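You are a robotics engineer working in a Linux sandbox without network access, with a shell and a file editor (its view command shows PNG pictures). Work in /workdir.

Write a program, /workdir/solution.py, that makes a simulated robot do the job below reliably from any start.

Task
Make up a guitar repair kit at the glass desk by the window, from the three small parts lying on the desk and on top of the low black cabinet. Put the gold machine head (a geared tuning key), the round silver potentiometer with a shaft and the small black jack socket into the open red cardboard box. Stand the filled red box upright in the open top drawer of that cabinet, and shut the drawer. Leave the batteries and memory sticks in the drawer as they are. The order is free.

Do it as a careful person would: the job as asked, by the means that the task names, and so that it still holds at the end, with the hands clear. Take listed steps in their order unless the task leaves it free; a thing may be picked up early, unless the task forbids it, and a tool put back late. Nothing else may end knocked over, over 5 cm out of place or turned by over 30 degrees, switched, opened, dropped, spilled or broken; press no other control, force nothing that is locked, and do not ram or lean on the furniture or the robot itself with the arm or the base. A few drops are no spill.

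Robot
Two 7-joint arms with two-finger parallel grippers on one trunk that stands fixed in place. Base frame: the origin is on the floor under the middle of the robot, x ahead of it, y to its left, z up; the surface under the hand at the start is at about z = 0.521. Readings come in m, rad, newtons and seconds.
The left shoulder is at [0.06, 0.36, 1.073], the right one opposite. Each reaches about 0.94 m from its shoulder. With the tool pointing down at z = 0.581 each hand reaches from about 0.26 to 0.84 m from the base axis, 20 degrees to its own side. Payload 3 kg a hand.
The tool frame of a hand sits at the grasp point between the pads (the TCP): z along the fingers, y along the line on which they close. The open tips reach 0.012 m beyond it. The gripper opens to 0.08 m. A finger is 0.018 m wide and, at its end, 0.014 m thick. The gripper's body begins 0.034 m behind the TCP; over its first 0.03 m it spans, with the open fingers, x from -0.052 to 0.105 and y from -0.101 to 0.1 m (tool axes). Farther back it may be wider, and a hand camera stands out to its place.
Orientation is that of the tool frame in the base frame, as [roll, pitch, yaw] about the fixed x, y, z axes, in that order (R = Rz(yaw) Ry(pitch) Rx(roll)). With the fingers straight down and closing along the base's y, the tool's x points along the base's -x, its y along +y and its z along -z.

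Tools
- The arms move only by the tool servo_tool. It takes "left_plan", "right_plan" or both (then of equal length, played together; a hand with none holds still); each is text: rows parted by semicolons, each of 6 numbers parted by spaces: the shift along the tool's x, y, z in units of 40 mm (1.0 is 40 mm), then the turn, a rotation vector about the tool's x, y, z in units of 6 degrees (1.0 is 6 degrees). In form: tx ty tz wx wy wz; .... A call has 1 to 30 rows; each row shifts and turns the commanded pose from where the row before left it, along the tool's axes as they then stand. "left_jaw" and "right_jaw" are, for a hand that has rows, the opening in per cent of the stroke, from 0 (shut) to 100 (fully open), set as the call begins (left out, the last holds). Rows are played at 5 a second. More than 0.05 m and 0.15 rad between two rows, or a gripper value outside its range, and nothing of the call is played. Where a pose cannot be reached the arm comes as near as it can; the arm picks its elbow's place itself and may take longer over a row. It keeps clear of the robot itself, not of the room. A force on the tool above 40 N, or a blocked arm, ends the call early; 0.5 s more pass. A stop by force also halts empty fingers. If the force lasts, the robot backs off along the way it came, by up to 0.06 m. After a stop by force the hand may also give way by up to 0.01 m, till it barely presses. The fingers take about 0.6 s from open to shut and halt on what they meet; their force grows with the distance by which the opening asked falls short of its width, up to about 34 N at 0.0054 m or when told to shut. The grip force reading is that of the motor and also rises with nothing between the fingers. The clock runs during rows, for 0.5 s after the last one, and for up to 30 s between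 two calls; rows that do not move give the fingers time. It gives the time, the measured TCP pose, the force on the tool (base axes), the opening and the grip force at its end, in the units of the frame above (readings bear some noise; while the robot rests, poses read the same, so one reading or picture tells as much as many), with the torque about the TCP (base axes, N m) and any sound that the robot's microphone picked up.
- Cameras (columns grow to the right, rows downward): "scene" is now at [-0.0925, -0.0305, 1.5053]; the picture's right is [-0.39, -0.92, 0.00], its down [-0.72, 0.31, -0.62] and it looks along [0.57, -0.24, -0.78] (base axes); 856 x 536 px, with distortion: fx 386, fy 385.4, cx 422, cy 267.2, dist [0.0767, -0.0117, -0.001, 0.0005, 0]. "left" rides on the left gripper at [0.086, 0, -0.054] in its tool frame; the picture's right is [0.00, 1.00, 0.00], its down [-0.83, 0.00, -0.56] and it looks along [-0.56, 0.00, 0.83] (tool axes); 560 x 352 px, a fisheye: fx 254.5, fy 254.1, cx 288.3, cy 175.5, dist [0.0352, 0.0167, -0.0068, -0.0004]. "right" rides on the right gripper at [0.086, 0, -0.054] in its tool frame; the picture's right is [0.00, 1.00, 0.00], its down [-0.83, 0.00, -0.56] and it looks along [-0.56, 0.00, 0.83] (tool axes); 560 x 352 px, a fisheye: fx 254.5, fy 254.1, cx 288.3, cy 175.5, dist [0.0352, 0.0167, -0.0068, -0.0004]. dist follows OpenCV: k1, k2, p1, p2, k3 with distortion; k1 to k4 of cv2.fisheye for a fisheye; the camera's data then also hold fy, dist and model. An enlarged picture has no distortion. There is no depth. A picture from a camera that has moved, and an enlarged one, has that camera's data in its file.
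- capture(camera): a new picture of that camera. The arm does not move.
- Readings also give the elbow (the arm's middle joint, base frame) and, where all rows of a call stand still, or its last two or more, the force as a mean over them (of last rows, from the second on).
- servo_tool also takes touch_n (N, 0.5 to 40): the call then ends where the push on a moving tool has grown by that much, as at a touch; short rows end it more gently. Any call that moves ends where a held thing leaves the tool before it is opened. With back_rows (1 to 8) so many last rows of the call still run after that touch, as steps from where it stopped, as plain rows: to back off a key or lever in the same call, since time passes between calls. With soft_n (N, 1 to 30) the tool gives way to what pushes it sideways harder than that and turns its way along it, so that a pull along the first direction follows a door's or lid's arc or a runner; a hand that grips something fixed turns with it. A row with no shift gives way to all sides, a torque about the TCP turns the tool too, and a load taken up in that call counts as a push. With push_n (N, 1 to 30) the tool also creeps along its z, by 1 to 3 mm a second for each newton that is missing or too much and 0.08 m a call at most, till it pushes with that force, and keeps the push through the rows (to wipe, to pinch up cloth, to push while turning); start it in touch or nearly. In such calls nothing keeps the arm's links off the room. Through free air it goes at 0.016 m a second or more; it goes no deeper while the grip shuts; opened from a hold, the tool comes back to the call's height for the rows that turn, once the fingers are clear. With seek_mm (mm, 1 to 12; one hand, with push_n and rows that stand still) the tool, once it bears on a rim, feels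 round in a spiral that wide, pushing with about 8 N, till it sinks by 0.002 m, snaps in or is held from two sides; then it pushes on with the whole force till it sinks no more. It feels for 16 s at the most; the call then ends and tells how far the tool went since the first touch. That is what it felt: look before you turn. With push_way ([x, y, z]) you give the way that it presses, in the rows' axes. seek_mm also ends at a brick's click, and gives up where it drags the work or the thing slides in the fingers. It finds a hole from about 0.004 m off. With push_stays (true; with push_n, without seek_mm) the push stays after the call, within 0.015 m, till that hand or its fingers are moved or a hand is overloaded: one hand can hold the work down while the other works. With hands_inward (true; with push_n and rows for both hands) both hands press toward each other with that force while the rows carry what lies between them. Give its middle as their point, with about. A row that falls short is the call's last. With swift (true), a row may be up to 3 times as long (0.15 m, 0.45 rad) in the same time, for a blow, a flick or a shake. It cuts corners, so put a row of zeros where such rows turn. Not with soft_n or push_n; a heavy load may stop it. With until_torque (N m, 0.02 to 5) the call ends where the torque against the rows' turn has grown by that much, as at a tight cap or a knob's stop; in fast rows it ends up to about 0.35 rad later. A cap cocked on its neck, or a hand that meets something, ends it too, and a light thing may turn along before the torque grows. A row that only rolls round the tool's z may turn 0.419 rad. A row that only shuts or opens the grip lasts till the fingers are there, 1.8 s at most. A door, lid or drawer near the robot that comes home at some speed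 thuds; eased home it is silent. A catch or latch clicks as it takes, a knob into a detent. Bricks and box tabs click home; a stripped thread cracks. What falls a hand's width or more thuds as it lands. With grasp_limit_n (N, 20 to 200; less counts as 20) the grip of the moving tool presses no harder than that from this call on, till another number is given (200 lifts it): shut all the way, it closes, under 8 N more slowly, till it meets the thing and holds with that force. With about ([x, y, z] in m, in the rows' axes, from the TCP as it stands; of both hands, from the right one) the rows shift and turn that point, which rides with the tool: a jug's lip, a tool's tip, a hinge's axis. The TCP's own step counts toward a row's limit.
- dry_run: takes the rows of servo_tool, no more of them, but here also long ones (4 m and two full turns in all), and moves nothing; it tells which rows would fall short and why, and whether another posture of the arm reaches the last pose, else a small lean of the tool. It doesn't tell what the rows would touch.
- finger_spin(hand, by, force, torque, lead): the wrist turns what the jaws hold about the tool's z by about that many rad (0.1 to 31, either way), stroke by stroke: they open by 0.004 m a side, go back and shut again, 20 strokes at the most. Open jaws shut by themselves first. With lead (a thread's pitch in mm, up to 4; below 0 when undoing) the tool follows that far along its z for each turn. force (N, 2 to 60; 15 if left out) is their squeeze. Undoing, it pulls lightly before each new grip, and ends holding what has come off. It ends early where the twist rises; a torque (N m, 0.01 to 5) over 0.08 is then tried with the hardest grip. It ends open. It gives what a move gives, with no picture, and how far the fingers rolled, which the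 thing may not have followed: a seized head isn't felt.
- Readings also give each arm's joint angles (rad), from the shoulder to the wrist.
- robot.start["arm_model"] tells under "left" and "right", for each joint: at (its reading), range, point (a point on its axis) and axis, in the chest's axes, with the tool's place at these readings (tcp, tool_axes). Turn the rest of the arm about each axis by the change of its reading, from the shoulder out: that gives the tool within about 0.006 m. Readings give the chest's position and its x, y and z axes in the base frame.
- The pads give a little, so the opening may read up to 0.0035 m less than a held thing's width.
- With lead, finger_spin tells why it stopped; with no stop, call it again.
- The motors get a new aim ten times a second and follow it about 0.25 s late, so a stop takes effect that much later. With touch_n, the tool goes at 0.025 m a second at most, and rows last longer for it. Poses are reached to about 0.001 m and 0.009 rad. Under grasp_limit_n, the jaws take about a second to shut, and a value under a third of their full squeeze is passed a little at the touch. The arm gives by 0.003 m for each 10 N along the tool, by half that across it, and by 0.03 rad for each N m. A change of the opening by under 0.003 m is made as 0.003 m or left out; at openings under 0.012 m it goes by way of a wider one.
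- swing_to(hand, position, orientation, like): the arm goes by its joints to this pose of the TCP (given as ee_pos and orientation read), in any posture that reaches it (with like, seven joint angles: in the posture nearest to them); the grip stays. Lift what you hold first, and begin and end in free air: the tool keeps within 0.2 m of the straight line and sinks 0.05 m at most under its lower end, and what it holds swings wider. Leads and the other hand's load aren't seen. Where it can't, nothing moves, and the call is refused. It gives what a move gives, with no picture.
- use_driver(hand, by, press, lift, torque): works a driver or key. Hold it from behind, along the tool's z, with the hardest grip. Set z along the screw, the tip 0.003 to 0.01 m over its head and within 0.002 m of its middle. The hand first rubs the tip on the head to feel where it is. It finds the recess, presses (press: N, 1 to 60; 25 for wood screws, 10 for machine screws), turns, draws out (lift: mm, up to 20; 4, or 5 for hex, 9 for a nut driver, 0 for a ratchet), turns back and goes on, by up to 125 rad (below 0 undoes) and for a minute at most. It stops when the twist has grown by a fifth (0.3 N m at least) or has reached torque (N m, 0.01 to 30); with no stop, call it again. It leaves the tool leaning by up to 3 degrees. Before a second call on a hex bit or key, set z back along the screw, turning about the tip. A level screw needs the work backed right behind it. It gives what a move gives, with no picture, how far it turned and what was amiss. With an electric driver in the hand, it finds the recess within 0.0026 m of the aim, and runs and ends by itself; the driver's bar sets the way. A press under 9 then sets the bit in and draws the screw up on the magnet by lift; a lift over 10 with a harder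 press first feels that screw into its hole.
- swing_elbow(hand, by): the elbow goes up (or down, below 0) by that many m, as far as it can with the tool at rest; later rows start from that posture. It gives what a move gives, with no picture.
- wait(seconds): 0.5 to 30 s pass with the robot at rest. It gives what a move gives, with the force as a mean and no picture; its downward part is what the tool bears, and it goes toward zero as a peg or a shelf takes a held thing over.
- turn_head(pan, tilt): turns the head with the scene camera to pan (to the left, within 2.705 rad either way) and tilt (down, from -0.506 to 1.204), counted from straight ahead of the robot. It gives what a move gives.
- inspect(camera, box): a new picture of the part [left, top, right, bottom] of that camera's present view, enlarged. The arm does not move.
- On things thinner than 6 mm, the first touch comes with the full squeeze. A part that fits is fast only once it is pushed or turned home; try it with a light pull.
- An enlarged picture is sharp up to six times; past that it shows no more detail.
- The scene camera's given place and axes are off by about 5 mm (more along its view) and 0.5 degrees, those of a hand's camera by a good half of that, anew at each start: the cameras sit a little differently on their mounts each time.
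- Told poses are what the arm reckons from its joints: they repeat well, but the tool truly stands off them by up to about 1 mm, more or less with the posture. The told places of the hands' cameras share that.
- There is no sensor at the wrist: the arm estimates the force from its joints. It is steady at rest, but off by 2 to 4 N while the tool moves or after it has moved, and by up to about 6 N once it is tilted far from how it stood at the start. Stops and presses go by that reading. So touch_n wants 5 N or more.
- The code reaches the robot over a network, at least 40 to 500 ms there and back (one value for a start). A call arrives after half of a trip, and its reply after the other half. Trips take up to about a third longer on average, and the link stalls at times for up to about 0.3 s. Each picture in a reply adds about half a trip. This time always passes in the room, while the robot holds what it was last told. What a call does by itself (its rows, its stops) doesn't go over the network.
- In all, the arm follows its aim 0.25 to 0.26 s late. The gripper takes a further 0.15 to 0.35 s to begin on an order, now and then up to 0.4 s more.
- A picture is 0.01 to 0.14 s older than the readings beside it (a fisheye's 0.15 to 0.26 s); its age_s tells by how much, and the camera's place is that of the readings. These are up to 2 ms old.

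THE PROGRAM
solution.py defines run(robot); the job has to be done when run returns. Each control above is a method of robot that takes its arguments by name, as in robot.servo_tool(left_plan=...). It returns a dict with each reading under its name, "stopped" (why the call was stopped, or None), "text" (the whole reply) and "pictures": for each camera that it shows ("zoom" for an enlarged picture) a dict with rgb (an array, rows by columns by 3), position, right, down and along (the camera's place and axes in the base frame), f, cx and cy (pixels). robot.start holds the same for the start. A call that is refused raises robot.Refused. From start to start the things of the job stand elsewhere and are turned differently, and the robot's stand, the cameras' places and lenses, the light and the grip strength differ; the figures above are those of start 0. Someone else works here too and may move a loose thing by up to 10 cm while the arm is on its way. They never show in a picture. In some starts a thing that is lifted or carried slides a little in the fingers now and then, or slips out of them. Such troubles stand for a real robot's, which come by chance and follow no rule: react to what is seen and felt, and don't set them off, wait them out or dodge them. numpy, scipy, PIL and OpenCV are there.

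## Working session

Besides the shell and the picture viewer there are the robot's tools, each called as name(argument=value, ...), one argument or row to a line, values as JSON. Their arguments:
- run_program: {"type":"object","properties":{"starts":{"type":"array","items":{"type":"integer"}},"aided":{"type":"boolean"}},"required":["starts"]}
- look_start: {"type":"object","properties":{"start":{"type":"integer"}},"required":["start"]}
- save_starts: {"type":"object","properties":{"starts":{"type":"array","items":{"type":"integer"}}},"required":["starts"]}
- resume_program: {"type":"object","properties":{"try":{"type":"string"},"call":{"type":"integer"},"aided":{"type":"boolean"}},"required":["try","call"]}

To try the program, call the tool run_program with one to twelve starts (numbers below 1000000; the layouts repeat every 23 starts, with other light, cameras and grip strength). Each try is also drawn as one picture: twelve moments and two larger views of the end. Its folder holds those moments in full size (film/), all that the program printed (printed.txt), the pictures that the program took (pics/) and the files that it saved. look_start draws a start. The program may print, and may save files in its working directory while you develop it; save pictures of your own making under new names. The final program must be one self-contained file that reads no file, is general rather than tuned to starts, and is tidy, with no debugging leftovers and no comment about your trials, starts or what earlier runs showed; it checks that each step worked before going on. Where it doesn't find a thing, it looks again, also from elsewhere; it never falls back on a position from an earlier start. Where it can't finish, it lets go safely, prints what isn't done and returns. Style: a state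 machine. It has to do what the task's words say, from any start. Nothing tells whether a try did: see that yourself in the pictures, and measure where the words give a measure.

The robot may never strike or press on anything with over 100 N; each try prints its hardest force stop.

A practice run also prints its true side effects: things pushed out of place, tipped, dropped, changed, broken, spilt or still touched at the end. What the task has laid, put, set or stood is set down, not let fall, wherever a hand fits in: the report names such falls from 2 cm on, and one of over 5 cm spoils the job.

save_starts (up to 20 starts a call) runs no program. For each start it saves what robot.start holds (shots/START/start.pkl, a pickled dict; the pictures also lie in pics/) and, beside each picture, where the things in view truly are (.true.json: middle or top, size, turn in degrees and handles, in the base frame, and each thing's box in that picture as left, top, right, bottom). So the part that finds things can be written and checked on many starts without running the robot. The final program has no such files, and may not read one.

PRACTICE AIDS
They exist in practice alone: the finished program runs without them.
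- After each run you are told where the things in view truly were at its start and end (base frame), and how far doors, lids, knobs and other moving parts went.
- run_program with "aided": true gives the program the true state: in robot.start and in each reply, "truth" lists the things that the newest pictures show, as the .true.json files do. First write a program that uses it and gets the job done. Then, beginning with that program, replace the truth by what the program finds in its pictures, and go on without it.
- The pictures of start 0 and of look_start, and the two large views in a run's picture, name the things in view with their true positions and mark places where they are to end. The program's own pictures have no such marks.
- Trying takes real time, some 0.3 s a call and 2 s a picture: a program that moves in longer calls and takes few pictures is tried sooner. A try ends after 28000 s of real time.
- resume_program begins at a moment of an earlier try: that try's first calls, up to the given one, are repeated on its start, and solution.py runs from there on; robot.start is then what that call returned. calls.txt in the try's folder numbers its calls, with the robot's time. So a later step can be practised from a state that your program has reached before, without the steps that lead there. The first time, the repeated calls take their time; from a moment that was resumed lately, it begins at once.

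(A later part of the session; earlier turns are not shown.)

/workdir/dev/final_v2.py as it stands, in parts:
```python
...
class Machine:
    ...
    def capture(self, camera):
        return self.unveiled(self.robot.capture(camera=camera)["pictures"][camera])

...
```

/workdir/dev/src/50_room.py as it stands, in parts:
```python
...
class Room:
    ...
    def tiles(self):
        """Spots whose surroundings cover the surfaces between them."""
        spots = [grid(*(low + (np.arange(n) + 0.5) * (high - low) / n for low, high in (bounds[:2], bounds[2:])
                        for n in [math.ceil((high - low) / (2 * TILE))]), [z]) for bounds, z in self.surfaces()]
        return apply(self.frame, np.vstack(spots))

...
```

View /workdir/runs/025_start114/film.png

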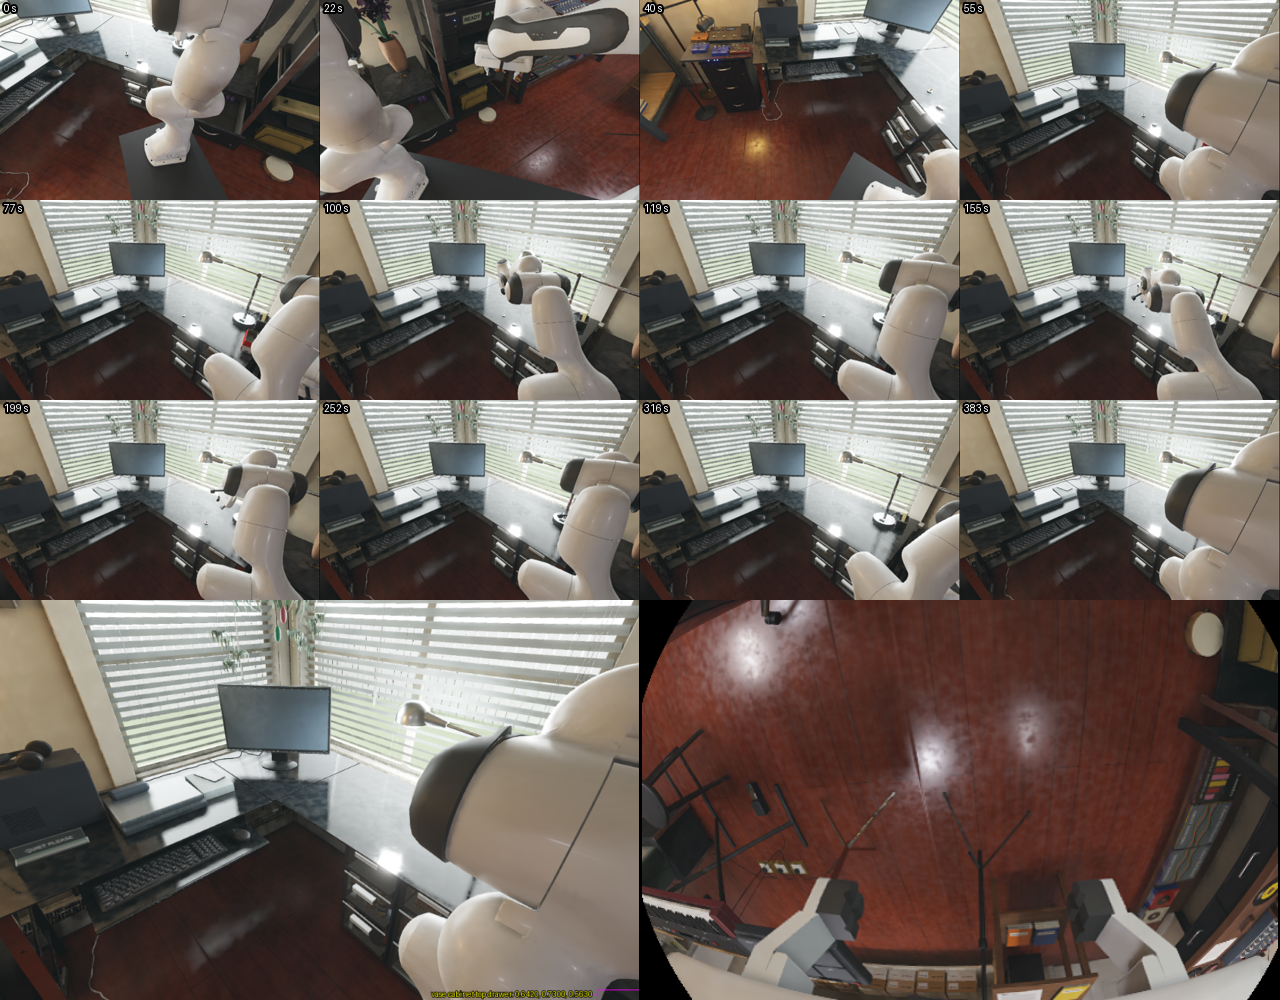

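```bash
cd /workdir; ls runs/025_start114 runs/025_start114/film; ls runs/025_start114/pics | tail -30; tail -50 runs/025_start114/calls.txt | cut -c1-150; wc -l dev/o0.txt dev/o1.txt
```

```text
runs/025_start114:
calls.txt
film
film.png
pics
printed.txt
solution.py

runs/025_start114/film:
00_0s.png
01_22s.png
02_40s.png
03_55s.png
04_77s.png
05_100s.png
06_119s.png
07_155s.png
08_199s.png
09_252s.png
10_316s.png
11_383s.png
116_zoom.json
116_zoom.png
128_left.json
128_left.png
132_zoom.json
132_zoom.png
141_left.json
141_left.png
142_left.json
142_left.png
149_left.json
149_left.png
150_left.json
150_left.png
155_left.json
155_left.png
161_zoom.json
161_zoom.png
169_left.json
169_left.png
177_left.json
177_left.png
182_left.json
182_left.png
198_left.json
198_left.png
203_left.json
203_left.png
224_left.json
224_left.png
142 283.4 s wait
143 285.1 s servo_tool
144 287.4 s servo_tool
145 288.6 s wait
146 288.9 s capture
147 291.8 s servo_tool
148 293.6 s swing_to
149 295.5 s swing_to
150 296.7 s wait
151 297.0 s capture
152 298.6 s servo_tool
153 302.5 s servo_tool
154 304.3 s servo_tool
155 305.2 s servo_tool
156 306.6 s servo_tool
157 308.0 s servo_tool
158 312.1 s servo_tool
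159 316.0 s servo_tool
160 319.9 s servo_tool
161 321.4 s wait
162 322.8 s servo_tool
163 325.1 s servo_tool
164 326.4 s wait
165 326.6 s capture
166 328.0 s servo_tool
167 329.7 s swing_to
168 331.3 s swing_to
169 332.5 s wait
170 332.8 s capture
171 336.5 s servo_tool
172 338.1 s swing_to
173 339.5 s swing_to
174 340.8 s swing_to
175 345.2 s servo_tool
176 350.1 s servo_tool
177 355.0 s servo_tool
178 360.0 s servo_tool
179 364.3 s servo_tool
180 366.3 s servo_tool
181 368.0 s servo_tool
182 370.1 s servo_tool
183 371.8 s servo_tool
184 373.5 s swing_to
185 375.1 s swing_to
186 376.6 s swing_to
187 377.8 s wait
188 378.1 s capture
189 380.0 s swing_to
190 381.8 s swing_to
191 383.2 s swing_to
  16 dev/o0.txt
  17 dev/o1.txt
  33 total
```

```bash
cd /workdir/dev; cat > inside.py <<'E'
import sys,glob,cv2,numpy as np,os
run=sys.argv[1]; tiles=[]
for d in sorted(glob.glob(f'/workdir/runs/{run}_start*')):
    got=[]
    for f in sorted(glob.glob(d+'/pics/*.png'),key=lambda f:-int(os.path.basename(f).split('_')[0])):
        if 'scene' in f: continue
        im=cv2.imread(f); b,g,r=[im[...,i].astype(float) for i in range(3)]
        m=((r>110)&(r>2.3*g)&(r>2.3*b)).astype(np.uint8)
        m=cv2.morphologyEx(m,cv2.MORPH_CLOSE,np.ones((15,15),np.uint8))
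        n,l,st,_=cv2.connectedComponentsWithStats(m)
        if n<2: continue
        k=1+st[1:,4].argmax(); x,y,w,h,a=st[k]
        if a<1500: continue
        s=int(max(w,h)*0.6); cx,cy=x+w//2,y+h//2
        c=cv2.getRectSubPix(im,(2*s,2*s),(float(cx),float(cy)))
        c=cv2.resize((255*(c/255.)**0.6).astype(np.uint8),(250,250),interpolation=cv2.INTER_CUBIC)
        cv2.putText(c,d[-3:]+' '+os.path.basename(f)[:-4],(3,14),0,.5,(255,255,0),1); got.append(c)
        if len(got)==int(sys.argv[2]): break
    while len(got)<int(sys.argv[2]): got.append(np.zeros((250,250,3),np.uint8))
    tiles.append(np.hstack(got))
rows=[np.hstack(tiles[i:i+2]) for i in range(0,len(tiles),2)]
cv2.imwrite(f'/workdir/dev/inside_{run}.png',np.vstack(rows))
E
python inside.py 025 3
```

```text
(no output)
```

View /workdir/dev/inside_025.png

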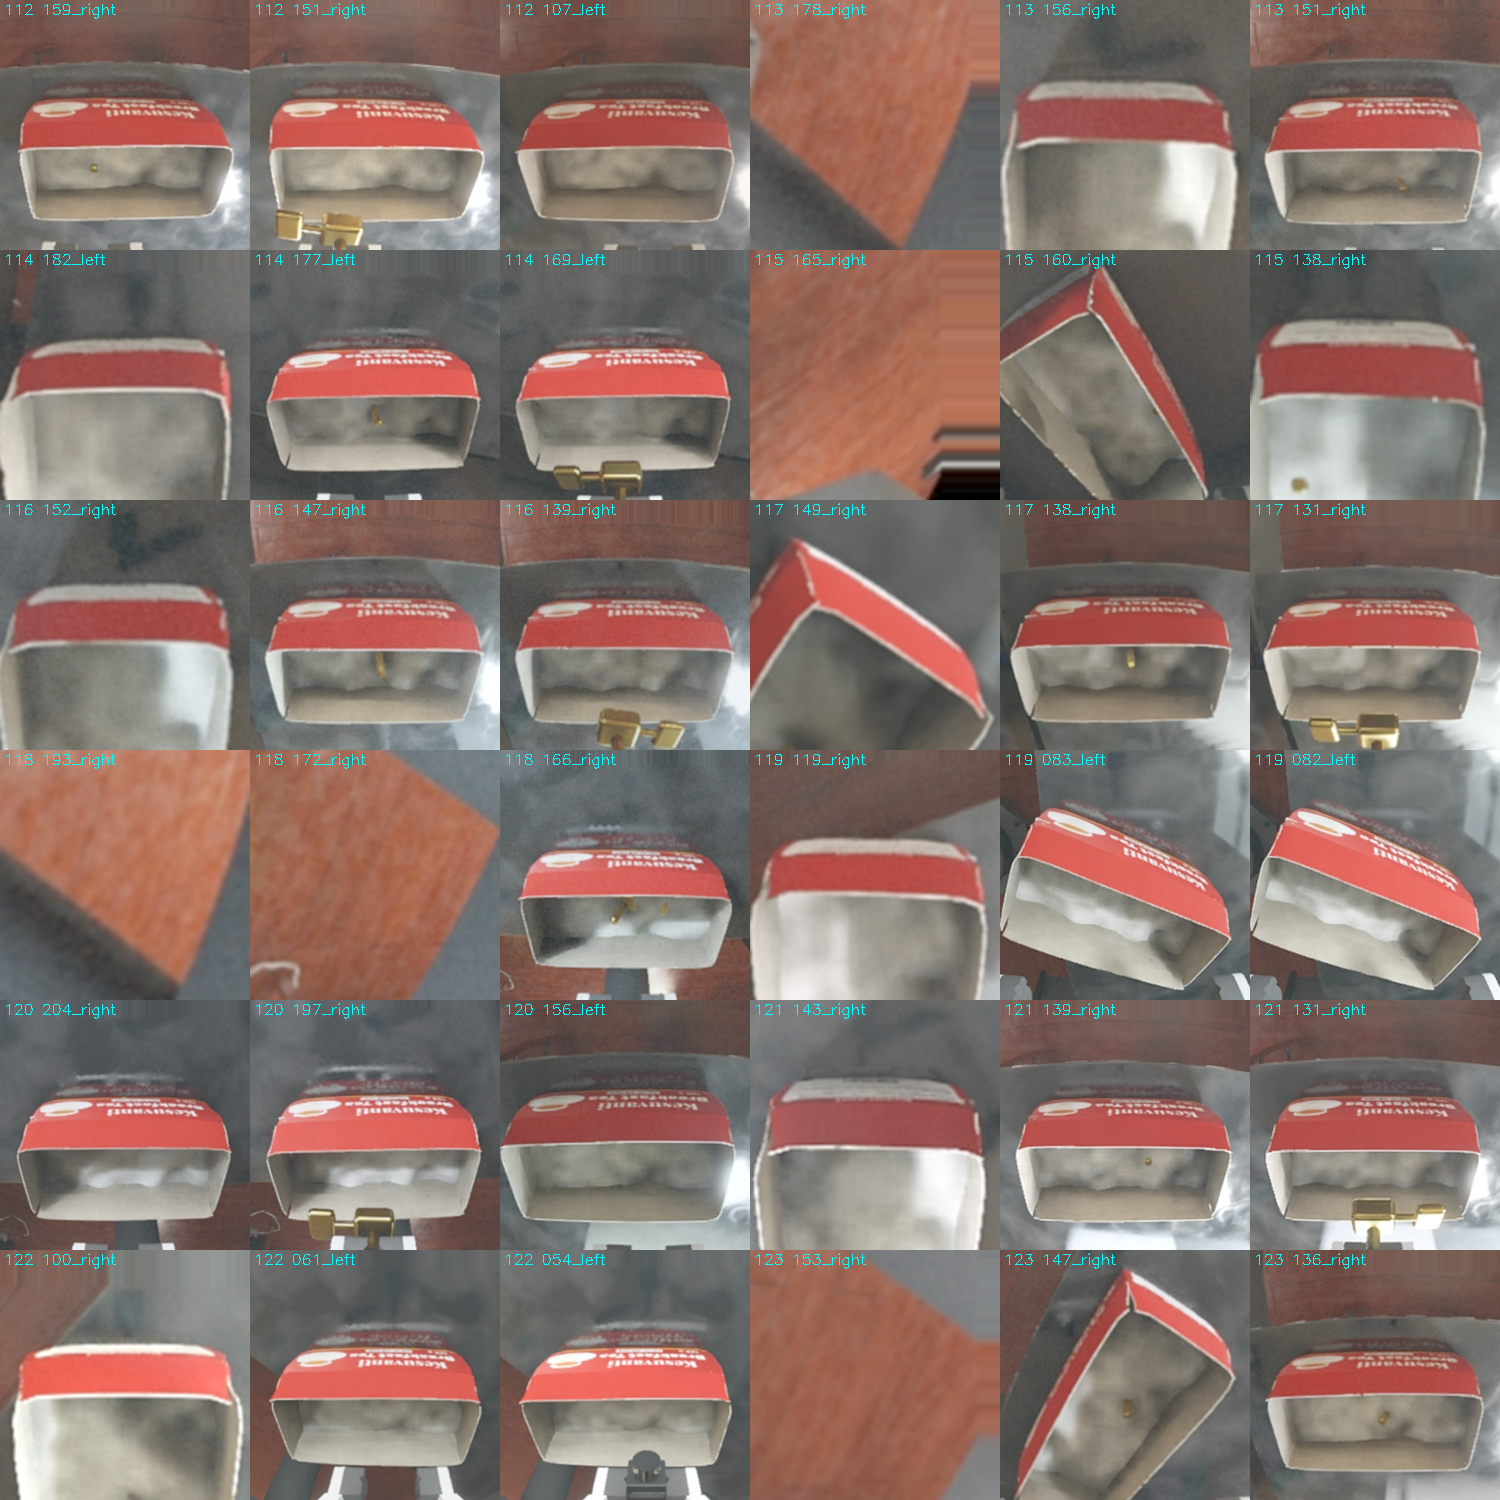

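run_program(
  starts=[124,125,126,127,128,129,130,131,132,133,134,135],
)

```text
start 124: the program ran to its end; ended at 306 s after 166 calls; force stops 0; side effects: none; picture: runs/026_start124/film.png
truly, at the start (base frame, m): spare machine head middle [0.899, -0.235, 0.708], turned 154.0 degrees; tea box middle [0.736, 0.182, 0.789], turned -140.0 degrees; two hundred fifty k potentiometer middle [0.62, 0.257, 0.765], turned -162.0 degrees; jack socket middle [0.854, 0.29, 0.758], turned -75.0 degrees; vcab top [0.579, -0.388, 0.521], turned -90.0 degrees; vase cabinet top drawer middle [0.52, -0.388, 0.563], slid to 0.3 (shut 0.0, open 0.328); desk lamp arm middle [0.913, 0.139, 1.136], turned to -0.0 degrees (shut -25.0, open 20.0)
truly, at the end (base frame, m): spare machine head middle [0.824, -0.398, 0.542], turned 101.0 degrees; tea box middle [0.819, -0.382, 0.56], turned 0.0 degrees; vase cabinet top drawer middle [0.82, -0.388, 0.563], slid to -0.0 (shut 0.0, open 0.328); printer power button middle [0.697, -0.78, 1.055], slid to -0.0 (shut 0.0, open 0.002)
truly, parts that move: vase cabinet top drawer slides from 0 (shut) to 328 (open) mm: 300 at the start, -0 to 300 on the way, -0 at the end; desk lamp arm turns from -25 (shut) to 20 (open) degrees: -0 at the start, -0 to -0 on the way, -0 at the end; printer power button slides from 0 (shut) to 2 (open) mm: -0 at the start, -0 to -0 on the way, -0 at the end; desk lamp switch turns from -7 (shut) to 7 (open) degrees: 7 at the start, 7 to 7 on the way, 7 at the end; inner tower top drawer slides from 0 (shut) to 296 (open) mm: 0 at the start, 0 to 0 on the way, 0 at the end; outer tower top drawer slides from 0 (shut) to 296 (open) mm: 0 at the start, 0 to 0 on the way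, 0 at the end; vase cabinet middle drawer slides from 0 (shut) to 328 (open) mm: 0 at the start, 0 to 0 on the way, 0 at the end; vase cabinet lock turns from 0 (shut) to 90 (open) degrees: 0 at the start, 0 to 0 on the way, 0 at the end
The kit is in the drawer and the drawer is shut.

start 125: the program ran to its end; ended at 248 s after 132 calls; force stops 0; side effects: none; picture: runs/026_start125/film.png
truly, at the start (base frame, m): spare machine head middle [0.847, -0.519, 0.708], turned -43.0 degrees; tea box middle [0.737, 0.014, 0.789], turned 50.0 degrees; two hundred fifty k potentiometer middle [0.667, 0.181, 0.765], turned -70.0 degrees; jack socket middle [0.812, 0.277, 0.758], turned 74.0 degrees; vcab top [0.579, -0.388, 0.521], turned -90.0 degrees; vase cabinet top drawer middle [0.52, -0.388, 0.563], slid to 0.3 (shut 0.0, open 0.328); desk lamp arm middle [0.913, 0.139, 1.136], turned to -0.0 degrees (shut -25.0, open 20.0); desk lamp switch middle [0.871, 0.014, 0.791], turned to 7.0 degrees (shut -7.0, open 7.0); desk lamp middle [0.913, 0.014, 0.933], turned 0.0 degrees
truly, at the end (base frame, m): spare machine head middle [0.84, -0.385, 0.558], turned 93.0 degrees; tea box middle [0.827, -0.386, 0.56], turned 0.0 degrees; vase cabinet top drawer middle [0.82, -0.388, 0.563], slid to -0.0 (shut 0.0, open 0.328); printer power button middle [0.697, -0.78, 1.055], slid to -0.0 (shut 0.0, open 0.002)
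truly, parts that move: vase cabinet top drawer slides from 0 (shut) to 328 (open) mm: 300 at the start, -0 to 300 on the way, -0 at the end; desk lamp arm turns from -25 (shut) to 20 (open) degrees: -0 at the start, -0 to -0 on the way, -0 at the end; desk lamp switch turns from -7 (shut) to 7 (open) degrees: 7 at the start, 7 to 7 on the way, 7 at the end; printer power button slides from 0 (shut) to 2 (open) mm: -0 at the start, -0 to -0 on the way, -0 at the end; inner tower top drawer slides from 0 (shut) to 296 (open) mm: 0 at the start, 0 to 0 on the way, 0 at the end; outer tower top drawer slides from 0 (shut) to 296 (open) mm: 0 at the start, 0 to 0 on the way, 0 at the end; printer paper cassette slides from 0 (shut) to 268 (open) mm: 0 at the start, 0 to 0 on the way, 0 at the end; laminator heat knob turns from 0 (shut) to 270 (open) degrees: 0 at the start, 0 to 0 on the way, 0 at the end
The kit is in the drawer and the drawer is shut.

start 126: the program ran to its end; ended at 410 s after 216 calls; force stops 0; side effects: none; picture: runs/026_start126/film.png
truly, at the start (base frame, m): spare machine head middle [0.923, -0.496, 0.708], turned 20.0 degrees; tea box middle [0.82, 0.151, 0.789], turned 44.0 degrees; two hundred fifty k potentiometer middle [0.709, 0.346, 0.765], turned -24.0 degrees; jack socket middle [0.891, 0.271, 0.758], turned 87.0 degrees; vcab top [0.679, -0.388, 0.521], turned -90.0 degrees; vase cabinet top drawer middle [0.62, -0.388, 0.563], slid to 0.3 (shut 0.0, open 0.328); desk lamp arm middle [1.013, 0.139, 1.136], turned to -0.0 degrees (shut -25.0, open 20.0)
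truly, at the end (base frame, m): spare machine head middle [0.909, -0.4, 0.542], turned -100.0 degrees; tea box middle [0.908, -0.383, 0.56], turned -1.0 degrees; vase cabinet top drawer middle [0.92, -0.388, 0.563], slid to -0.0 (shut 0.0, open 0.328)
truly, parts that move: vase cabinet top drawer slides from 0 (shut) to 328 (open) mm: 300 at the start, -0 to 300 on the way, -0 at the end; desk lamp arm turns from -25 (shut) to 20 (open) degrees: -0 at the start, -0 to -0 on the way, -0 at the end; printer power button slides from 0 (shut) to 2 (open) mm: -0 at the start, -0 to -0 on the way, -0 at the end; desk lamp switch turns from -7 (shut) to 7 (open) degrees: 7 at the start, 7 to 7 on the way, 7 at the end; outer tower top drawer slides from 0 (shut) to 296 (open) mm: 0 at the start, 0 to 0 on the way, 0 at the end; inner tower top drawer slides from 0 (shut) to 296 (open) mm: 0 at the start, 0 to 0 on the way, 0 at the end; vase cabinet lock turns from 0 (shut) to 90 (open) degrees: -0 at the start, -0 to -0 on the way, 0 at the end; laminator heat knob turns from 0 (shut) to 270 (open) degrees: 0 at the start, 0 to 0 on the way, 0 at the end
put_part: the jack socket slipped from the fingers
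put_part: the machine head slipped from the fingers
The kit is in the drawer and the drawer is shut.

start 127: the program ran to its end; ended at 355 s after 194 calls; force stops 0; side effects: none; picture: runs/026_start127/film.png
truly, at the start (base frame, m): spare machine head middle [0.907, -0.409, 0.708], turned -24.0 degrees; tea box middle [0.601, -0.062, 0.789], turned -161.0 degrees; two hundred fifty k potentiometer middle [0.633, 0.228, 0.765], turned 172.0 degrees; jack socket middle [0.889, 0.293, 0.758], turned -155.0 degrees; vcab top [0.579, -0.438, 0.521], turned -90.0 degrees; vase cabinet top drawer middle [0.52, -0.438, 0.563], slid to 0.3 (shut 0.0, open 0.328); desk lamp arm middle [0.913, 0.089, 1.136], turned to -0.0 degrees (shut -25.0, open 20.0)
truly, at the end (base frame, m): spare machine head middle [0.822, -0.441, 0.554], turned 93.0 degrees; tea box middle [0.816, -0.44, 0.56], turned -180.0 degrees; vase cabinet top drawer middle [0.82, -0.438, 0.563], slid to -0.0 (shut 0.0, open 0.328); printer power button middle [0.697, -0.83, 1.055], slid to -0.0 (shut 0.0, open 0.002)
truly, parts that move: vase cabinet top drawer slides from 0 (shut) to 328 (open) mm: 300 at the start, -0 to 300 on the way, -0 at the end; desk lamp arm turns from -25 (shut) to 20 (open) degrees: -0 at the start, -0 to -0 on the way, -0 at the end; printer power button slides from 0 (shut) to 2 (open) mm: -0 at the start, -0 to -0 on the way, -0 at the end; inner tower top drawer slides from 0 (shut) to 296 (open) mm: 0 at the start, 0 to 0 on the way, 0 at the end; desk lamp switch turns from -7 (shut) to 7 (open) degrees: 7 at the start, 7 to 7 on the way, 7 at the end; outer tower top drawer slides from 0 (shut) to 296 (open) mm: 0 at the start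, 0 to 0 on the way, 0 at the end; vase cabinet middle drawer slides from 0 (shut) to 328 (open) mm: 0 at the start, 0 to 0 on the way, 0 at the end; vase cabinet lock turns from 0 (shut) to 90 (open) degrees: 0 at the start, 0 to 0 on the way, 0 at the end
pick_part: the fingers missed the jack socket
The kit is in the drawer and the drawer is shut.

start 128: the program ran to its end; ended at 250 s after 141 calls; force stops 0; side effects: none; picture: runs/026_start128/film.png
truly, at the start (base frame, m): spare machine head middle [0.683, -0.416, 0.708], turned -70.0 degrees; tea box middle [0.722, -0.006, 0.789], turned -96.0 degrees; two hundred fifty k potentiometer middle [0.784, 0.227, 0.765], turned 95.0 degrees; jack socket middle [0.593, 0.271, 0.758], turned -112.0 degrees; vcab top [0.579, -0.388, 0.521], turned -90.0 degrees; vase cabinet top drawer middle [0.52, -0.388, 0.563], slid to 0.3 (shut 0.0, open 0.328); desk lamp arm middle [0.913, 0.139, 1.136], turned to -0.0 degrees (shut -25.0, open 20.0)
truly, at the end (base frame, m): spare machine head middle [0.825, -0.389, 0.545], turned -100.0 degrees; tea box middle [0.815, -0.383, 0.56], turned 180.0 degrees; vase cabinet top drawer middle [0.82, -0.388, 0.563], slid to -0.0 (shut 0.0, open 0.328); printer power button middle [0.697, -0.78, 1.055], slid to -0.0 (shut 0.0, open 0.002)
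truly, parts that move: vase cabinet top drawer slides from 0 (shut) to 328 (open) mm: 300 at the start, -0 to 300 on the way, -0 at the end; desk lamp arm turns from -25 (shut) to 20 (open) degrees: -0 at the start, -0 to -0 on the way, -0 at the end; printer power button slides from 0 (shut) to 2 (open) mm: -0 at the start, -0 to -0 on the way, -0 at the end; inner tower top drawer slides from 0 (shut) to 296 (open) mm: 0 at the start, 0 to 0 on the way, 0 at the end; desk lamp switch turns from -7 (shut) to 7 (open) degrees: 7 at the start, 7 to 7 on the way, 7 at the end; outer tower top drawer slides from 0 (shut) to 296 (open) mm: 0 at the start, 0 to 0 on the way, 0 at the end; vase cabinet middle drawer slides from 0 (shut) to 328 (open) mm: 0 at the start, 0 to 0 on the way, 0 at the end; vase cabinet lock turns from 0 (shut) to 90 (open) degrees: 0 at the start, 0 to 0 on the way, 0 at the end
The kit is in the drawer and the drawer is shut.

start 129: the program ran to its end; ended at 305 s after 173 calls; force stops 0; side effects: none; picture: runs/026_start129/film.png
truly, at the start (base frame, m): spare machine head middle [0.779, -0.351, 0.708], turned 167.0 degrees; tea box middle [0.796, -0.034, 0.789], turned 164.0 degrees; two hundred fifty k potentiometer middle [0.616, 0.314, 0.765], turned 78.0 degrees; jack socket middle [0.934, 0.263, 0.758], turned 23.0 degrees; vcab top [0.629, -0.438, 0.521], turned -90.0 degrees; vase cabinet top drawer middle [0.57, -0.438, 0.563], slid to 0.3 (shut 0.0, open 0.328); desk lamp arm middle [0.963, 0.089, 1.136], turned to -0.0 degrees (shut -25.0, open 20.0)
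truly, at the end (base frame, m): spare machine head middle [0.854, -0.423, 0.542], turned -85.0 degrees; tea box middle [0.863, -0.44, 0.56], turned 0.0 degrees; vase cabinet top drawer middle [0.87, -0.438, 0.563], slid to -0.0 (shut 0.0, open 0.328); computer mouse middle [0.355, 0.725, 0.675], turned 20.0 degrees
truly, parts that move: vase cabinet top drawer slides from 0 (shut) to 328 (open) mm: 300 at the start, -0 to 300 on the way, -0 at the end; desk lamp arm turns from -25 (shut) to 20 (open) degrees: -0 at the start, -0 to -0 on the way, -0 at the end; printer power button slides from 0 (shut) to 2 (open) mm: -0 at the start, -0 to -0 on the way, -0 at the end; desk lamp switch turns from -7 (shut) to 7 (open) degrees: 7 at the start, 7 to 7 on the way, 7 at the end; outer tower top drawer slides from 0 (shut) to 296 (open) mm: 0 at the start, 0 to 0 on the way, 0 at the end; inner tower top drawer slides from 0 (shut) to 296 (open) mm: 0 at the start, 0 to 0 on the way, 0 at the end; monitor power button slides from 0 (shut) to 2 (open) mm: -0 at the start, -0 to -0 on the way, -0 at the end; east blind slat five turns from -3 (shut) to 80 (open) degrees: 39 at the start, 39 to 39 on the way, 39 at the end
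The kit is in the drawer and the drawer is shut.

start 130: the program ran to its end; ended at 373 s after 176 calls; force stops 0; side effects: none; picture: runs/026_start130/film.png
truly, at the start (base frame, m): spare machine head middle [0.893, -0.529, 0.708], turned -37.0 degrees; tea box middle [0.807, 0.068, 0.789], turned -146.0 degrees; two hundred fifty k potentiometer middle [0.655, 0.18, 0.765], turned 174.0 degrees; jack socket middle [0.778, 0.232, 0.758], turned -56.0 degrees; vcab top [0.579, -0.488, 0.521], turned -90.0 degrees; vase cabinet top drawer middle [0.52, -0.488, 0.563], slid to 0.3 (shut 0.0, open 0.328)
truly, at the end (base frame, m): spare machine head middle [0.813, -0.483, 0.554], turned 83.0 degrees; tea box middle [0.813, -0.482, 0.56], turned -180.0 degrees; vase cabinet top drawer middle [0.82, -0.488, 0.563], slid to -0.0 (shut 0.0, open 0.328); computer mouse middle [0.305, 0.675, 0.675], turned 20.0 degrees
truly, parts that move: vase cabinet top drawer slides from 0 (shut) to 328 (open) mm: 300 at the start, -0 to 300 on the way, -0 at the end; printer power button slides from 0 (shut) to 2 (open) mm: -0 at the start, -0 to -0 on the way, -0 at the end; desk lamp arm turns from -25 (shut) to 20 (open) degrees: -0 at the start, -0 to -0 on the way, -0 at the end; desk lamp switch turns from -7 (shut) to 7 (open) degrees: 7 at the start, 7 to 7 on the way, 7 at the end; outer tower top drawer slides from 0 (shut) to 296 (open) mm: 0 at the start, 0 to 0 on the way, 0 at the end; inner tower top drawer slides from 0 (shut) to 296 (open) mm: 0 at the start, 0 to 0 on the way, 0 at the end; vase cabinet middle drawer slides from 0 (shut) to 328 (open) mm: 0 at the start, 0 to 0 on the way, 0 at the end; vase cabinet lock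 turns from 0 (shut) to 90 (open) degrees: 0 at the start, 0 to 0 on the way, 0 at the end
The kit is in the drawer and the drawer is shut.

start 131: the program ran to its end; ended at 313 s after 162 calls; force stops 0; side effects: none; picture: runs/026_start131/film.png
truly, at the start (base frame, m): spare machine head middle [0.937, 0.227, 0.708], turned -165.0 degrees; tea box middle [0.534, 0.319, 0.789], turned 174.0 degrees; two hundred fifty k potentiometer middle [0.326, 0.584, 0.765], turned -101.0 degrees; jack socket middle [0.447, 0.668, 0.758], turned 65.0 degrees; vcab top [0.719, 0.1, 0.521], turned -45.0 degrees; vase cabinet top drawer middle [0.678, 0.058, 0.563], slid to 0.3 (shut 0.0, open 0.328); desk lamp arm middle [0.583, 0.708, 1.136], turned to -0.0 degrees (shut -25.0, open 20.0); desk lamp switch middle [0.641, 0.59, 0.791], turned to 7.0 degrees (shut -7.0, open 7.0)
truly, at the end (base frame, m): spare machine head middle [0.876, 0.253, 0.561], turned -12.0 degrees; vase cabinet top drawer middle [0.89, 0.27, 0.563], slid to -0.0 (shut 0.0, open 0.328); desk lamp arm middle [0.583, 0.708, 1.136], turned to -0.0 degrees (shut -25.0, open 20.0)
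truly, parts that move: vase cabinet top drawer slides from 0 (shut) to 328 (open) mm: 300 at the start, -0 to 300 on the way, -0 at the end; desk lamp arm turns from -25 (shut) to 20 (open) degrees: -0 at the start, -0 to -0 on the way, -0 at the end; desk lamp switch turns from -7 (shut) to 7 (open) degrees: 7 at the start, 7 to 7 on the way, 7 at the end; inner tower top drawer slides from 0 (shut) to 296 (open) mm: 0 at the start, 0 to 0 on the way, 0 at the end; outer tower top drawer slides from 0 (shut) to 296 (open) mm: 0 at the start, 0 to 0 on the way, 0 at the end; vase cabinet middle drawer slides from 0 (shut) to 328 (open) mm: 0 at the start, 0 to 0 on the way, 0 at the end; vase cabinet lock turns from 0 (shut) to 90 (open) degrees: -0 at the start, -0 to -0 on the way, 0 at the end; printer power button slides from 0 (shut) to 2 (open) mm: -0 at the start, -0 to -0 on the way, -0 at the end
The kit is in the drawer and the drawer is shut.

start 132: the program ran to its end; ended at 296 s after 162 calls; force stops 0; side effects: none; picture: runs/026_start132/film.png
truly, at the start (base frame, m): spare machine head middle [0.877, -0.271, 0.708], turned 171.0 degrees; tea box middle [0.605, 0.014, 0.789], turned 18.0 degrees; two hundred fifty k potentiometer middle [0.842, 0.194, 0.765], turned 92.0 degrees; jack socket middle [0.866, 0.27, 0.758], turned -26.0 degrees; vcab top [0.579, -0.388, 0.521], turned -90.0 degrees; vase cabinet top drawer middle [0.52, -0.388, 0.563], slid to 0.3 (shut 0.0, open 0.328); desk lamp arm middle [0.913, 0.139, 1.136], turned to -0.0 degrees (shut -25.0, open 20.0); desk lamp switch middle [0.871, 0.014, 0.791], turned to 7.0 degrees (shut -7.0, open 7.0)
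truly, at the end (base frame, m): spare machine head middle [0.804, -0.382, 0.554], turned -95.0 degrees; tea box middle [0.806, -0.384, 0.56], turned -2.0 degrees; vase cabinet top drawer middle [0.82, -0.388, 0.563], slid to -0.0 (shut 0.0, open 0.328); printer power button middle [0.697, -0.78, 1.055], slid to -0.0 (shut 0.0, open 0.002)
truly, parts that move: vase cabinet top drawer slides from 0 (shut) to 328 (open) mm: 300 at the start, 0 to 300 on the way, -0 at the end; desk lamp arm turns from -25 (shut) to 20 (open) degrees: -0 at the start, -0 to -0 on the way, -0 at the end; desk lamp switch turns from -7 (shut) to 7 (open) degrees: 7 at the start, 7 to 7 on the way, 7 at the end; printer power button slides from 0 (shut) to 2 (open) mm: -0 at the start, -0 to -0 on the way, -0 at the end; inner tower top drawer slides from 0 (shut) to 296 (open) mm: 0 at the start, 0 to 0 on the way, 0 at the end; outer tower top drawer slides from 0 (shut) to 296 (open) mm: 0 at the start, 0 to 0 on the way, 0 at the end; vase cabinet lock turns from 0 (shut) to 90 (open) degrees: -0 at the start, -0 to -0 on the way, 0 at the end; vase cabinet middle drawer slides from 0 (shut) to 328 (open) mm: 0 at the start, 0 to 0 on the way, 0 at the end
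pick_part: the fingers missed the jack socket
The kit is in the drawer and the drawer is shut.

start 133: the program ran to its end; ended at 346 s after 163 calls; force stops 0; side effects: none; picture: runs/026_start133/film.png
truly, at the start (base frame, m): spare machine head middle [0.759, -0.31, 0.708], turned 26.0 degrees; tea box middle [0.621, 0.053, 0.789], turned -4.0 degrees; two hundred fifty k potentiometer middle [0.597, 0.292, 0.765], turned -99.0 degrees; jack socket middle [0.729, 0.218, 0.758], turned -55.0 degrees; vcab top [0.579, -0.388, 0.521], turned -90.0 degrees; vase cabinet top drawer middle [0.52, -0.388, 0.563], slid to 0.3 (shut 0.0, open 0.328); desk lamp arm middle [0.913, 0.139, 1.136], turned to -0.0 degrees (shut -25.0, open 20.0); desk lamp switch middle [0.871, 0.014, 0.791], turned to 7.0 degrees (shut -7.0, open 7.0); desk lamp middle [0.913, 0.014, 0.933], turned 0.0 degrees
truly, at the end (base frame, m): spare machine head middle [0.821, -0.37, 0.542], turned 93.0 degrees; tea box middle [0.815, -0.388, 0.56], turned 0.0 degrees; vase cabinet top drawer middle [0.82, -0.388, 0.563], slid to -0.0 (shut 0.0, open 0.328); printer power button middle [0.697, -0.78, 1.055], slid to -0.0 (shut 0.0, open 0.002)
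truly, parts that move: vase cabinet top drawer slides from 0 (shut) to 328 (open) mm: 300 at the start, 0 to 300 on the way, -0 at the end; desk lamp arm turns from -25 (shut) to 20 (open) degrees: -0 at the start, -0 to -0 on the way, -0 at the end; desk lamp switch turns from -7 (shut) to 7 (open) degrees: 7 at the start, 7 to 7 on the way, 7 at the end; printer power button slides from 0 (shut) to 2 (open) mm: -0 at the start, -0 to -0 on the way, -0 at the end; inner tower top drawer slides from 0 (shut) to 296 (open) mm: 0 at the start, 0 to 0 on the way, 0 at the end; outer tower top drawer slides from 0 (shut) to 296 (open) mm: 0 at the start, 0 to 0 on the way, 0 at the end; vase cabinet middle drawer slides from 0 (shut) to 328 (open) mm: 0 at the start, 0 to 0 on the way, 0 at the end; vase cabinet lock turns from 0 (shut) to 90 (open) degrees: 0 at the start, 0 to 0 on the way, 0 at the end
put_part: the potentiometer slipped from the fingers
The kit is in the drawer and the drawer is shut.

start 134: the program ran to its end; ended at 338 s after 176 calls; force stops 0; side effects: none; picture: runs/026_start134/film.png
truly, at the start (base frame, m): spare machine head middle [0.866, -0.319, 0.708], turned -151.0 degrees; tea box middle [0.825, 0.095, 0.789], turned 127.0 degrees; two hundred fifty k potentiometer middle [0.971, 0.354, 0.765], turned 87.0 degrees; jack socket middle [0.921, 0.322, 0.758], turned 122.0 degrees; vcab top [0.729, -0.238, 0.521], turned -90.0 degrees; vase cabinet top drawer middle [0.67, -0.238, 0.563], slid to 0.3 (shut 0.0, open 0.328)
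truly, at the end (base frame, m): spare machine head middle [0.978, -0.249, 0.551], turned 128.0 degrees; tea box middle [0.971, -0.237, 0.56], turned -1.0 degrees; vase cabinet top drawer middle [0.97, -0.238, 0.563], slid to -0.0 (shut 0.0, open 0.328)
truly, parts that move: vase cabinet top drawer slides from 0 (shut) to 328 (open) mm: 300 at the start, -0 to 300 on the way, -0 at the end; desk lamp arm turns from -25 (shut) to 20 (open) degrees: -0 at the start, -0 to -0 on the way, -0 at the end; desk lamp switch turns from -7 (shut) to 7 (open) degrees: 7 at the start, 7 to 7 on the way, 7 at the end; outer tower top drawer slides from 0 (shut) to 296 (open) mm: 0 at the start, 0 to 0 on the way, 0 at the end; inner tower top drawer slides from 0 (shut) to 296 (open) mm: 0 at the start, 0 to 0 on the way, 0 at the end; printer power button slides from 0 (shut) to 2 (open) mm: -0 at the start, -0 to -0 on the way, -0 at the end; vase cabinet lock turns from 0 (shut) to 90 (open) degrees: -0 at the start, -0 to -0 on the way, 0 at the end; vase cabinet middle drawer slides from 0 (shut) to 328 (open) mm: 0 at the start, 0 to 0 on the way, 0 at the end
The kit is in the drawer and the drawer is shut.

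start 135: the program ran to its end; ended at 296 s after 168 calls; force stops 0; side effects: none; picture: runs/026_start135/film.png
truly, at the start (base frame, m): spare machine head middle [0.88, -0.29, 0.708], turned -69.0 degrees; tea box middle [0.671, -0.15, 0.789], turned -7.0 degrees; two hundred fifty k potentiometer middle [0.775, 0.259, 0.765], turned 98.0 degrees; jack socket middle [0.738, 0.305, 0.758], turned -96.0 degrees; vcab top [0.629, -0.438, 0.521], turned -90.0 degrees; vase cabinet top drawer middle [0.57, -0.438, 0.563], slid to 0.3 (shut 0.0, open 0.328); desk lamp arm middle [0.963, 0.089, 1.136], turned to -0.0 degrees (shut -25.0, open 20.0)
truly, at the end (base frame, m): spare machine head middle [0.866, -0.441, 0.554], turned 83.0 degrees; tea box middle [0.864, -0.44, 0.56], turned 179.0 degrees; vase cabinet top drawer middle [0.87, -0.438, 0.563], slid to -0.0 (shut 0.0, open 0.328); computer mouse middle [0.355, 0.725, 0.675], turned 20.0 degrees
truly, parts that move: vase cabinet top drawer slides from 0 (shut) to 328 (open) mm: 300 at the start, -0 to 300 on the way, -0 at the end; desk lamp arm turns from -25 (shut) to 20 (open) degrees: -0 at the start, -0 to -0 on the way, -0 at the end; printer power button slides from 0 (shut) to 2 (open) mm: -0 at the start, -0 to -0 on the way, -0 at the end; desk lamp switch turns from -7 (shut) to 7 (open) degrees: 7 at the start, 7 to 7 on the way, 7 at the end; outer tower top drawer slides from 0 (shut) to 296 (open) mm: 0 at the start, 0 to 0 on the way, 0 at the end; inner tower top drawer slides from 0 (shut) to 296 (open) mm: 0 at the start, 0 to 0 on the way, 0 at the end; vase cabinet middle drawer slides from 0 (shut) to 328 (open) mm: 0 at the start, 0 to 0 on the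 way, 0 at the end; vase cabinet lock turns from 0 (shut) to 90 (open) degrees: 0 at the start, 0 to 0 on the way, 0 at the end
The kit is in the drawer and the drawer is shut.
```

```bash
cd /workdir/dev; ls o_m*; pgrep -af sim.py | cut -c1-80; cat o_m1.txt 2>/dev/null | awk '{print $2}' | sort | uniq -c; cat o_m1.txt o0.txt o1.txt 2>/dev/null | grep FAIL | cut -c1-700; wc -l o0.txt o1.txt; for s in 124 126; do grep -n "capture\|inspect" ../runs/026_start$s/calls.txt | tail -4; done
```

```text
41 FAIL 22s pick:lj pick:lj pick:lp pick:rm stow:r ['moved jack socket', 'slip machine head', 'fall 74'] ['floor'] ['The machine head was not found.', 'Not done: the machine head is not known to be in the box.']
  37 o0.txt
  36 o1.txt
  73 total
132:132 230.7 s inspect
139:139 247.1 s capture
146:146 258.9 s capture
162:162 299.2 s capture
177:177 324.5 s capture
191:191 352.9 s capture
195:195 356.8 s capture
212:212 402.8 s capturels: cannot access 'o_m*': No such file or directory
```

```bash
cd /workdir; cmp solution.py dev/final_v2.py && cat > solution.py <<'E'
import numpy as np
def run(robot):
    seen = {t["name"]: t for t in robot.start.get("truth") or []}
    for c in ("left", "right", "scene"):
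        seen.update({t["name"]: t for t in robot.capture(camera=c).get("truth") or []})
    box = seen.get("tea box")
    if not box:
        print("no box", list(seen)); return
    a = np.radians(box["yaw"]); R = np.array([[np.cos(a), -np.sin(a), 0], [np.sin(a), np.cos(a), 0], [0, 0, 1]])
    print("BOX", box["centre"], "tilt", box.get("tilt"))
    for n in ("spare machine head", "two hundred fifty k potentiometer", "jack socket"):
        print(n[-13:], ((np.array(seen[n]["centre"]) - box["centre"]) @ R * 1000).round() if n in seen else "not listed")
E
for d in runs/025_start* runs/026_start*; do echo -n "$d: "; grep "capture\|inspect" $d/calls.txt | tail -4 | cut -d' ' -f1 | tr '\n' ' '; echo; done
```

```text
runs/025_start112: 148 153 158 174 
runs/025_start113: 127 141 146 162 
runs/025_start114: 151 165 170 188 
runs/025_start115: 127 132 137 154 
runs/025_start116: 126 140 145 161 
runs/025_start117: 127 141 146 162 
runs/025_start118: 143 156 161 178 
runs/025_start119: 95 109 114 130 
runs/025_start120: 175 189 194 211 
runs/025_start121: 118 131 136 153 
runs/025_start122: 106 113 120 136 
runs/025_start123: 127 141 145 162 
runs/026_start124: 132 139 146 162 
runs/026_start125: 95 109 114 129 
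runs/026_start126: 177 191 195 212 
runs/026_start127: 154 168 173 190 
runs/026_start128: 102 116 121 137 
runs/026_start129: 144 149 154 170 
runs/026_start130: 138 151 156 172 
runs/026_start131: 121 134 139 156 
runs/026_start132: 124 137 142 159 
runs/026_start133: 124 137 142 159 
runs/026_start134: 147 148 155 171 
runs/026_start135: 139 144 149 165 
```

resume_program(
  try="runs/026_start126",
  call=191,
  aided=true,
)

```text
start 126: the program ran to its end; ended at 354 s after 3 calls; force stops 0; side effects: none; picture: runs/027_start126/film.png
truly, at the start (base frame, m): spare machine head middle [0.923, -0.496, 0.708], turned 20.0 degrees; tea box middle [0.82, 0.151, 0.789], turned 44.0 degrees; two hundred fifty k potentiometer middle [0.709, 0.346, 0.765], turned -24.0 degrees; jack socket middle [0.891, 0.271, 0.758], turned 87.0 degrees; vcab top [0.679, -0.388, 0.521], turned -90.0 degrees; vase cabinet top drawer middle [0.62, -0.388, 0.563], slid to 0.3 (shut 0.0, open 0.328); desk lamp arm middle [1.013, 0.139, 1.136], turned to -0.0 degrees (shut -25.0, open 20.0)
truly, at the end (base frame, m): spare machine head middle [0.609, -0.4, 0.542], turned -100.0 degrees; tea box middle [0.609, -0.383, 0.56], turned -1.0 degrees; vcab top [0.679, -0.388, 0.521], turned -90.0 degrees; vase cabinet top drawer middle [0.62, -0.388, 0.563], slid to 0.2998 (shut 0.0, open 0.328); vase cabinet lock middle [0.46, -0.523, 0.555], turned to 0.0 degrees (shut 0.0, open 90.0); memory stick middle [0.832, -0.368, 0.525], turned -92.0 degrees; memory stick middle [0.833, -0.344, 0.525], turned -91.0 degrees; memory stick middle [0.831, -0.32, 0.525], turned -92.0 degrees; memory stick middle [0.831, -0.296, 0.525], turned -89.0 degrees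; vase cabinet middle drawer middle [0.917, -0.388, 0.368], slid to 0.0 (shut 0.0, open 0.328)
truly, parts that move: vase cabinet top drawer slides from 0 (shut) to 328 (open) mm: 300 at the start, 299.8 to 300 on the way, 299.8 at the end; desk lamp arm turns from -25 (shut) to 20 (open) degrees: -0 at the start, -0 to -0 on the way, -0 at the end; printer power button slides from 0 (shut) to 2 (open) mm: -0 at the start, -0 to -0 on the way, -0 at the end; desk lamp switch turns from -7 (shut) to 7 (open) degrees: 7 at the start, 7 to 7 on the way, 7 at the end; outer tower top drawer slides from 0 (shut) to 296 (open) mm: 0 at the start, 0 to 0 on the way, 0 at the end; inner tower top drawer slides from 0 (shut) to 296 (open) mm: 0 at the start, 0 to 0 on the way, 0 at the end; vase cabinet lock turns from 0 (shut) to 90 (open) degrees: -0 at the start, -0 to -0 on the way, 0 at the end; laminator heat knob turns from 0 (shut) to 270 (open) degrees: 0 at the start, 0 to 0 on the way, 0 at the end
BOX [0.609, -0.383, 0.56] tilt 0
 machine head [  0. -17. -18.]
potentiometer [ 24.   4. -21.]
jack socket [-17.   9. -28.]
```

resume_program(
  try="runs/026_start127",
  call=168,
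  aided=true,
)

```text
start 127: the program ran to its end; ended at 299 s after 3 calls; force stops 0; side effects: none; picture: runs/028_start127/film.png
truly, at the start (base frame, m): spare machine head middle [0.907, -0.409, 0.708], turned -24.0 degrees; tea box middle [0.601, -0.062, 0.789], turned -161.0 degrees; two hundred fifty k potentiometer middle [0.633, 0.228, 0.765], turned 172.0 degrees; jack socket middle [0.889, 0.293, 0.758], turned -155.0 degrees; vcab top [0.579, -0.438, 0.521], turned -90.0 degrees; vase cabinet top drawer middle [0.52, -0.438, 0.563], slid to 0.3 (shut 0.0, open 0.328); desk lamp arm middle [0.913, 0.089, 1.136], turned to -0.0 degrees (shut -25.0, open 20.0)
truly, at the end (base frame, m): spare machine head middle [0.523, -0.441, 0.554], turned 93.0 degrees; tea box middle [0.516, -0.44, 0.56], turned -180.0 degrees; vase cabinet top drawer middle [0.52, -0.438, 0.563], slid to 0.3 (shut 0.0, open 0.328); vase cabinet lock middle [0.36, -0.573, 0.555], turned to 0.0 degrees (shut 0.0, open 90.0); memory stick middle [0.731, -0.418, 0.525], turned -92.0 degrees; memory stick middle [0.732, -0.394, 0.525], turned -91.0 degrees; memory stick middle [0.73, -0.37, 0.525], turned -92.0 degrees; nine volt battery middle [0.75, -0.492, 0.543], turned -82.0 degrees; memory stick middle [0.73, -0.346, 0.525], turned -89.0 degrees; nine volt battery middle [0.749, -0.526, 0.543], turned -89.0 degrees; vase cabinet middle drawer middle [0.817, -0.438, 0.368], slid to 0.0 (shut 0.0, open 0.328); computer mouse middle [0.305, 0.725, 0.675], turned 20.0 degrees
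truly, parts that move: vase cabinet top drawer slides from 0 (shut) to 328 (open) mm: 300 at the start, 300 to 300 on the way, 300 at the end; desk lamp arm turns from -25 (shut) to 20 (open) degrees: -0 at the start, -0 to -0 on the way, -0 at the end; printer power button slides from 0 (shut) to 2 (open) mm: -0 at the start, -0 to -0 on the way, -0 at the end; inner tower top drawer slides from 0 (shut) to 296 (open) mm: 0 at the start, 0 to 0 on the way, 0 at the end; desk lamp switch turns from -7 (shut) to 7 (open) degrees: 7 at the start, 7 to 7 on the way, 7 at the end; outer tower top drawer slides from 0 (shut) to 296 (open) mm: 0 at the start, 0 to 0 on the way, 0 at the end; vase cabinet lock turns from 0 (shut) to 90 (open) degrees: -0 at the start, -0 to -0 on the way, 0 at the end; vase cabinet middle drawer slides from 0 (shut) to 328 (open) mm: 0 at the start, 0 to 0 on the way, 0 at the end
BOX [0.516, -0.44, 0.56] tilt 0
 machine head [-7.  1. -6.]
potentiometer [ 24.   2. -21.]
jack socket [-18.   6. -28.]
```

resume_program(
  try="runs/026_start128",
  call=116,
  aided=true,
)

```text
start 128: the program ran to its end; ended at 197 s after 3 calls; force stops 0; side effects: none; picture: runs/029_start128/film.png
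truly, at the start (base frame, m): spare machine head middle [0.683, -0.416, 0.708], turned -70.0 degrees; tea box middle [0.722, -0.006, 0.789], turned -96.0 degrees; two hundred fifty k potentiometer middle [0.784, 0.227, 0.765], turned 95.0 degrees; jack socket middle [0.593, 0.271, 0.758], turned -112.0 degrees; vcab top [0.579, -0.388, 0.521], turned -90.0 degrees; vase cabinet top drawer middle [0.52, -0.388, 0.563], slid to 0.3 (shut 0.0, open 0.328); desk lamp arm middle [0.913, 0.139, 1.136], turned to -0.0 degrees (shut -25.0, open 20.0)
truly, at the end (base frame, m): spare machine head middle [0.525, -0.389, 0.545], turned -100.0 degrees; tea box middle [0.515, -0.383, 0.56], turned 180.0 degrees; vcab top [0.579, -0.388, 0.521], turned -90.0 degrees; vase cabinet top drawer middle [0.52, -0.388, 0.563], slid to 0.3 (shut 0.0, open 0.328); vase cabinet lock middle [0.36, -0.523, 0.555], turned to 0.0 degrees (shut 0.0, open 90.0); memory stick middle [0.731, -0.368, 0.525], turned -92.0 degrees; memory stick middle [0.733, -0.344, 0.525], turned -91.0 degrees; memory stick middle [0.73, -0.32, 0.525], turned -92.0 degrees; nine volt battery middle [0.75, -0.442, 0.543], turned -82.0 degrees; memory stick middle [0.731, -0.296, 0.525], turned -89.0 degrees; nine volt battery middle [0.749, -0.476, 0.543], turned -89.0 degrees; vase cabinet middle drawer middle [0.817, -0.388, 0.368], slid to 0.0 (shut 0.0, open 0.328); computer mouse middle [0.305, 0.775, 0.675], turned 20.0 degrees
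truly, parts that move: vase cabinet top drawer slides from 0 (shut) to 328 (open) mm: 300 at the start, 300 to 300 on the way, 300 at the end; desk lamp arm turns from -25 (shut) to 20 (open) degrees: -0 at the start, -0 to -0 on the way, -0 at the end; printer power button slides from 0 (shut) to 2 (open) mm: -0 at the start, -0 to -0 on the way, -0 at the end; inner tower top drawer slides from 0 (shut) to 296 (open) mm: 0 at the start, 0 to 0 on the way, 0 at the end; desk lamp switch turns from -7 (shut) to 7 (open) degrees: 7 at the start, 7 to 7 on the way, 7 at the end; outer tower top drawer slides from 0 (shut) to 296 (open) mm: 0 at the start, 0 to 0 on the way, 0 at the end; printer copy button slides from 0 (shut) to 2 (open) mm: -0 at the start, -0 to -0 on the way, -0 at the end; vase cabinet lock turns from 0 (shut) to 90 (open) degrees: -0 at the start, -0 to -0 on the way, 0 at the end
BOX [0.515, -0.383, 0.56] tilt 0
 machine head [-10.   6. -15.]
potentiometer [ 30.   1. -21.]
jack socket [-40.   6. -28.]
```

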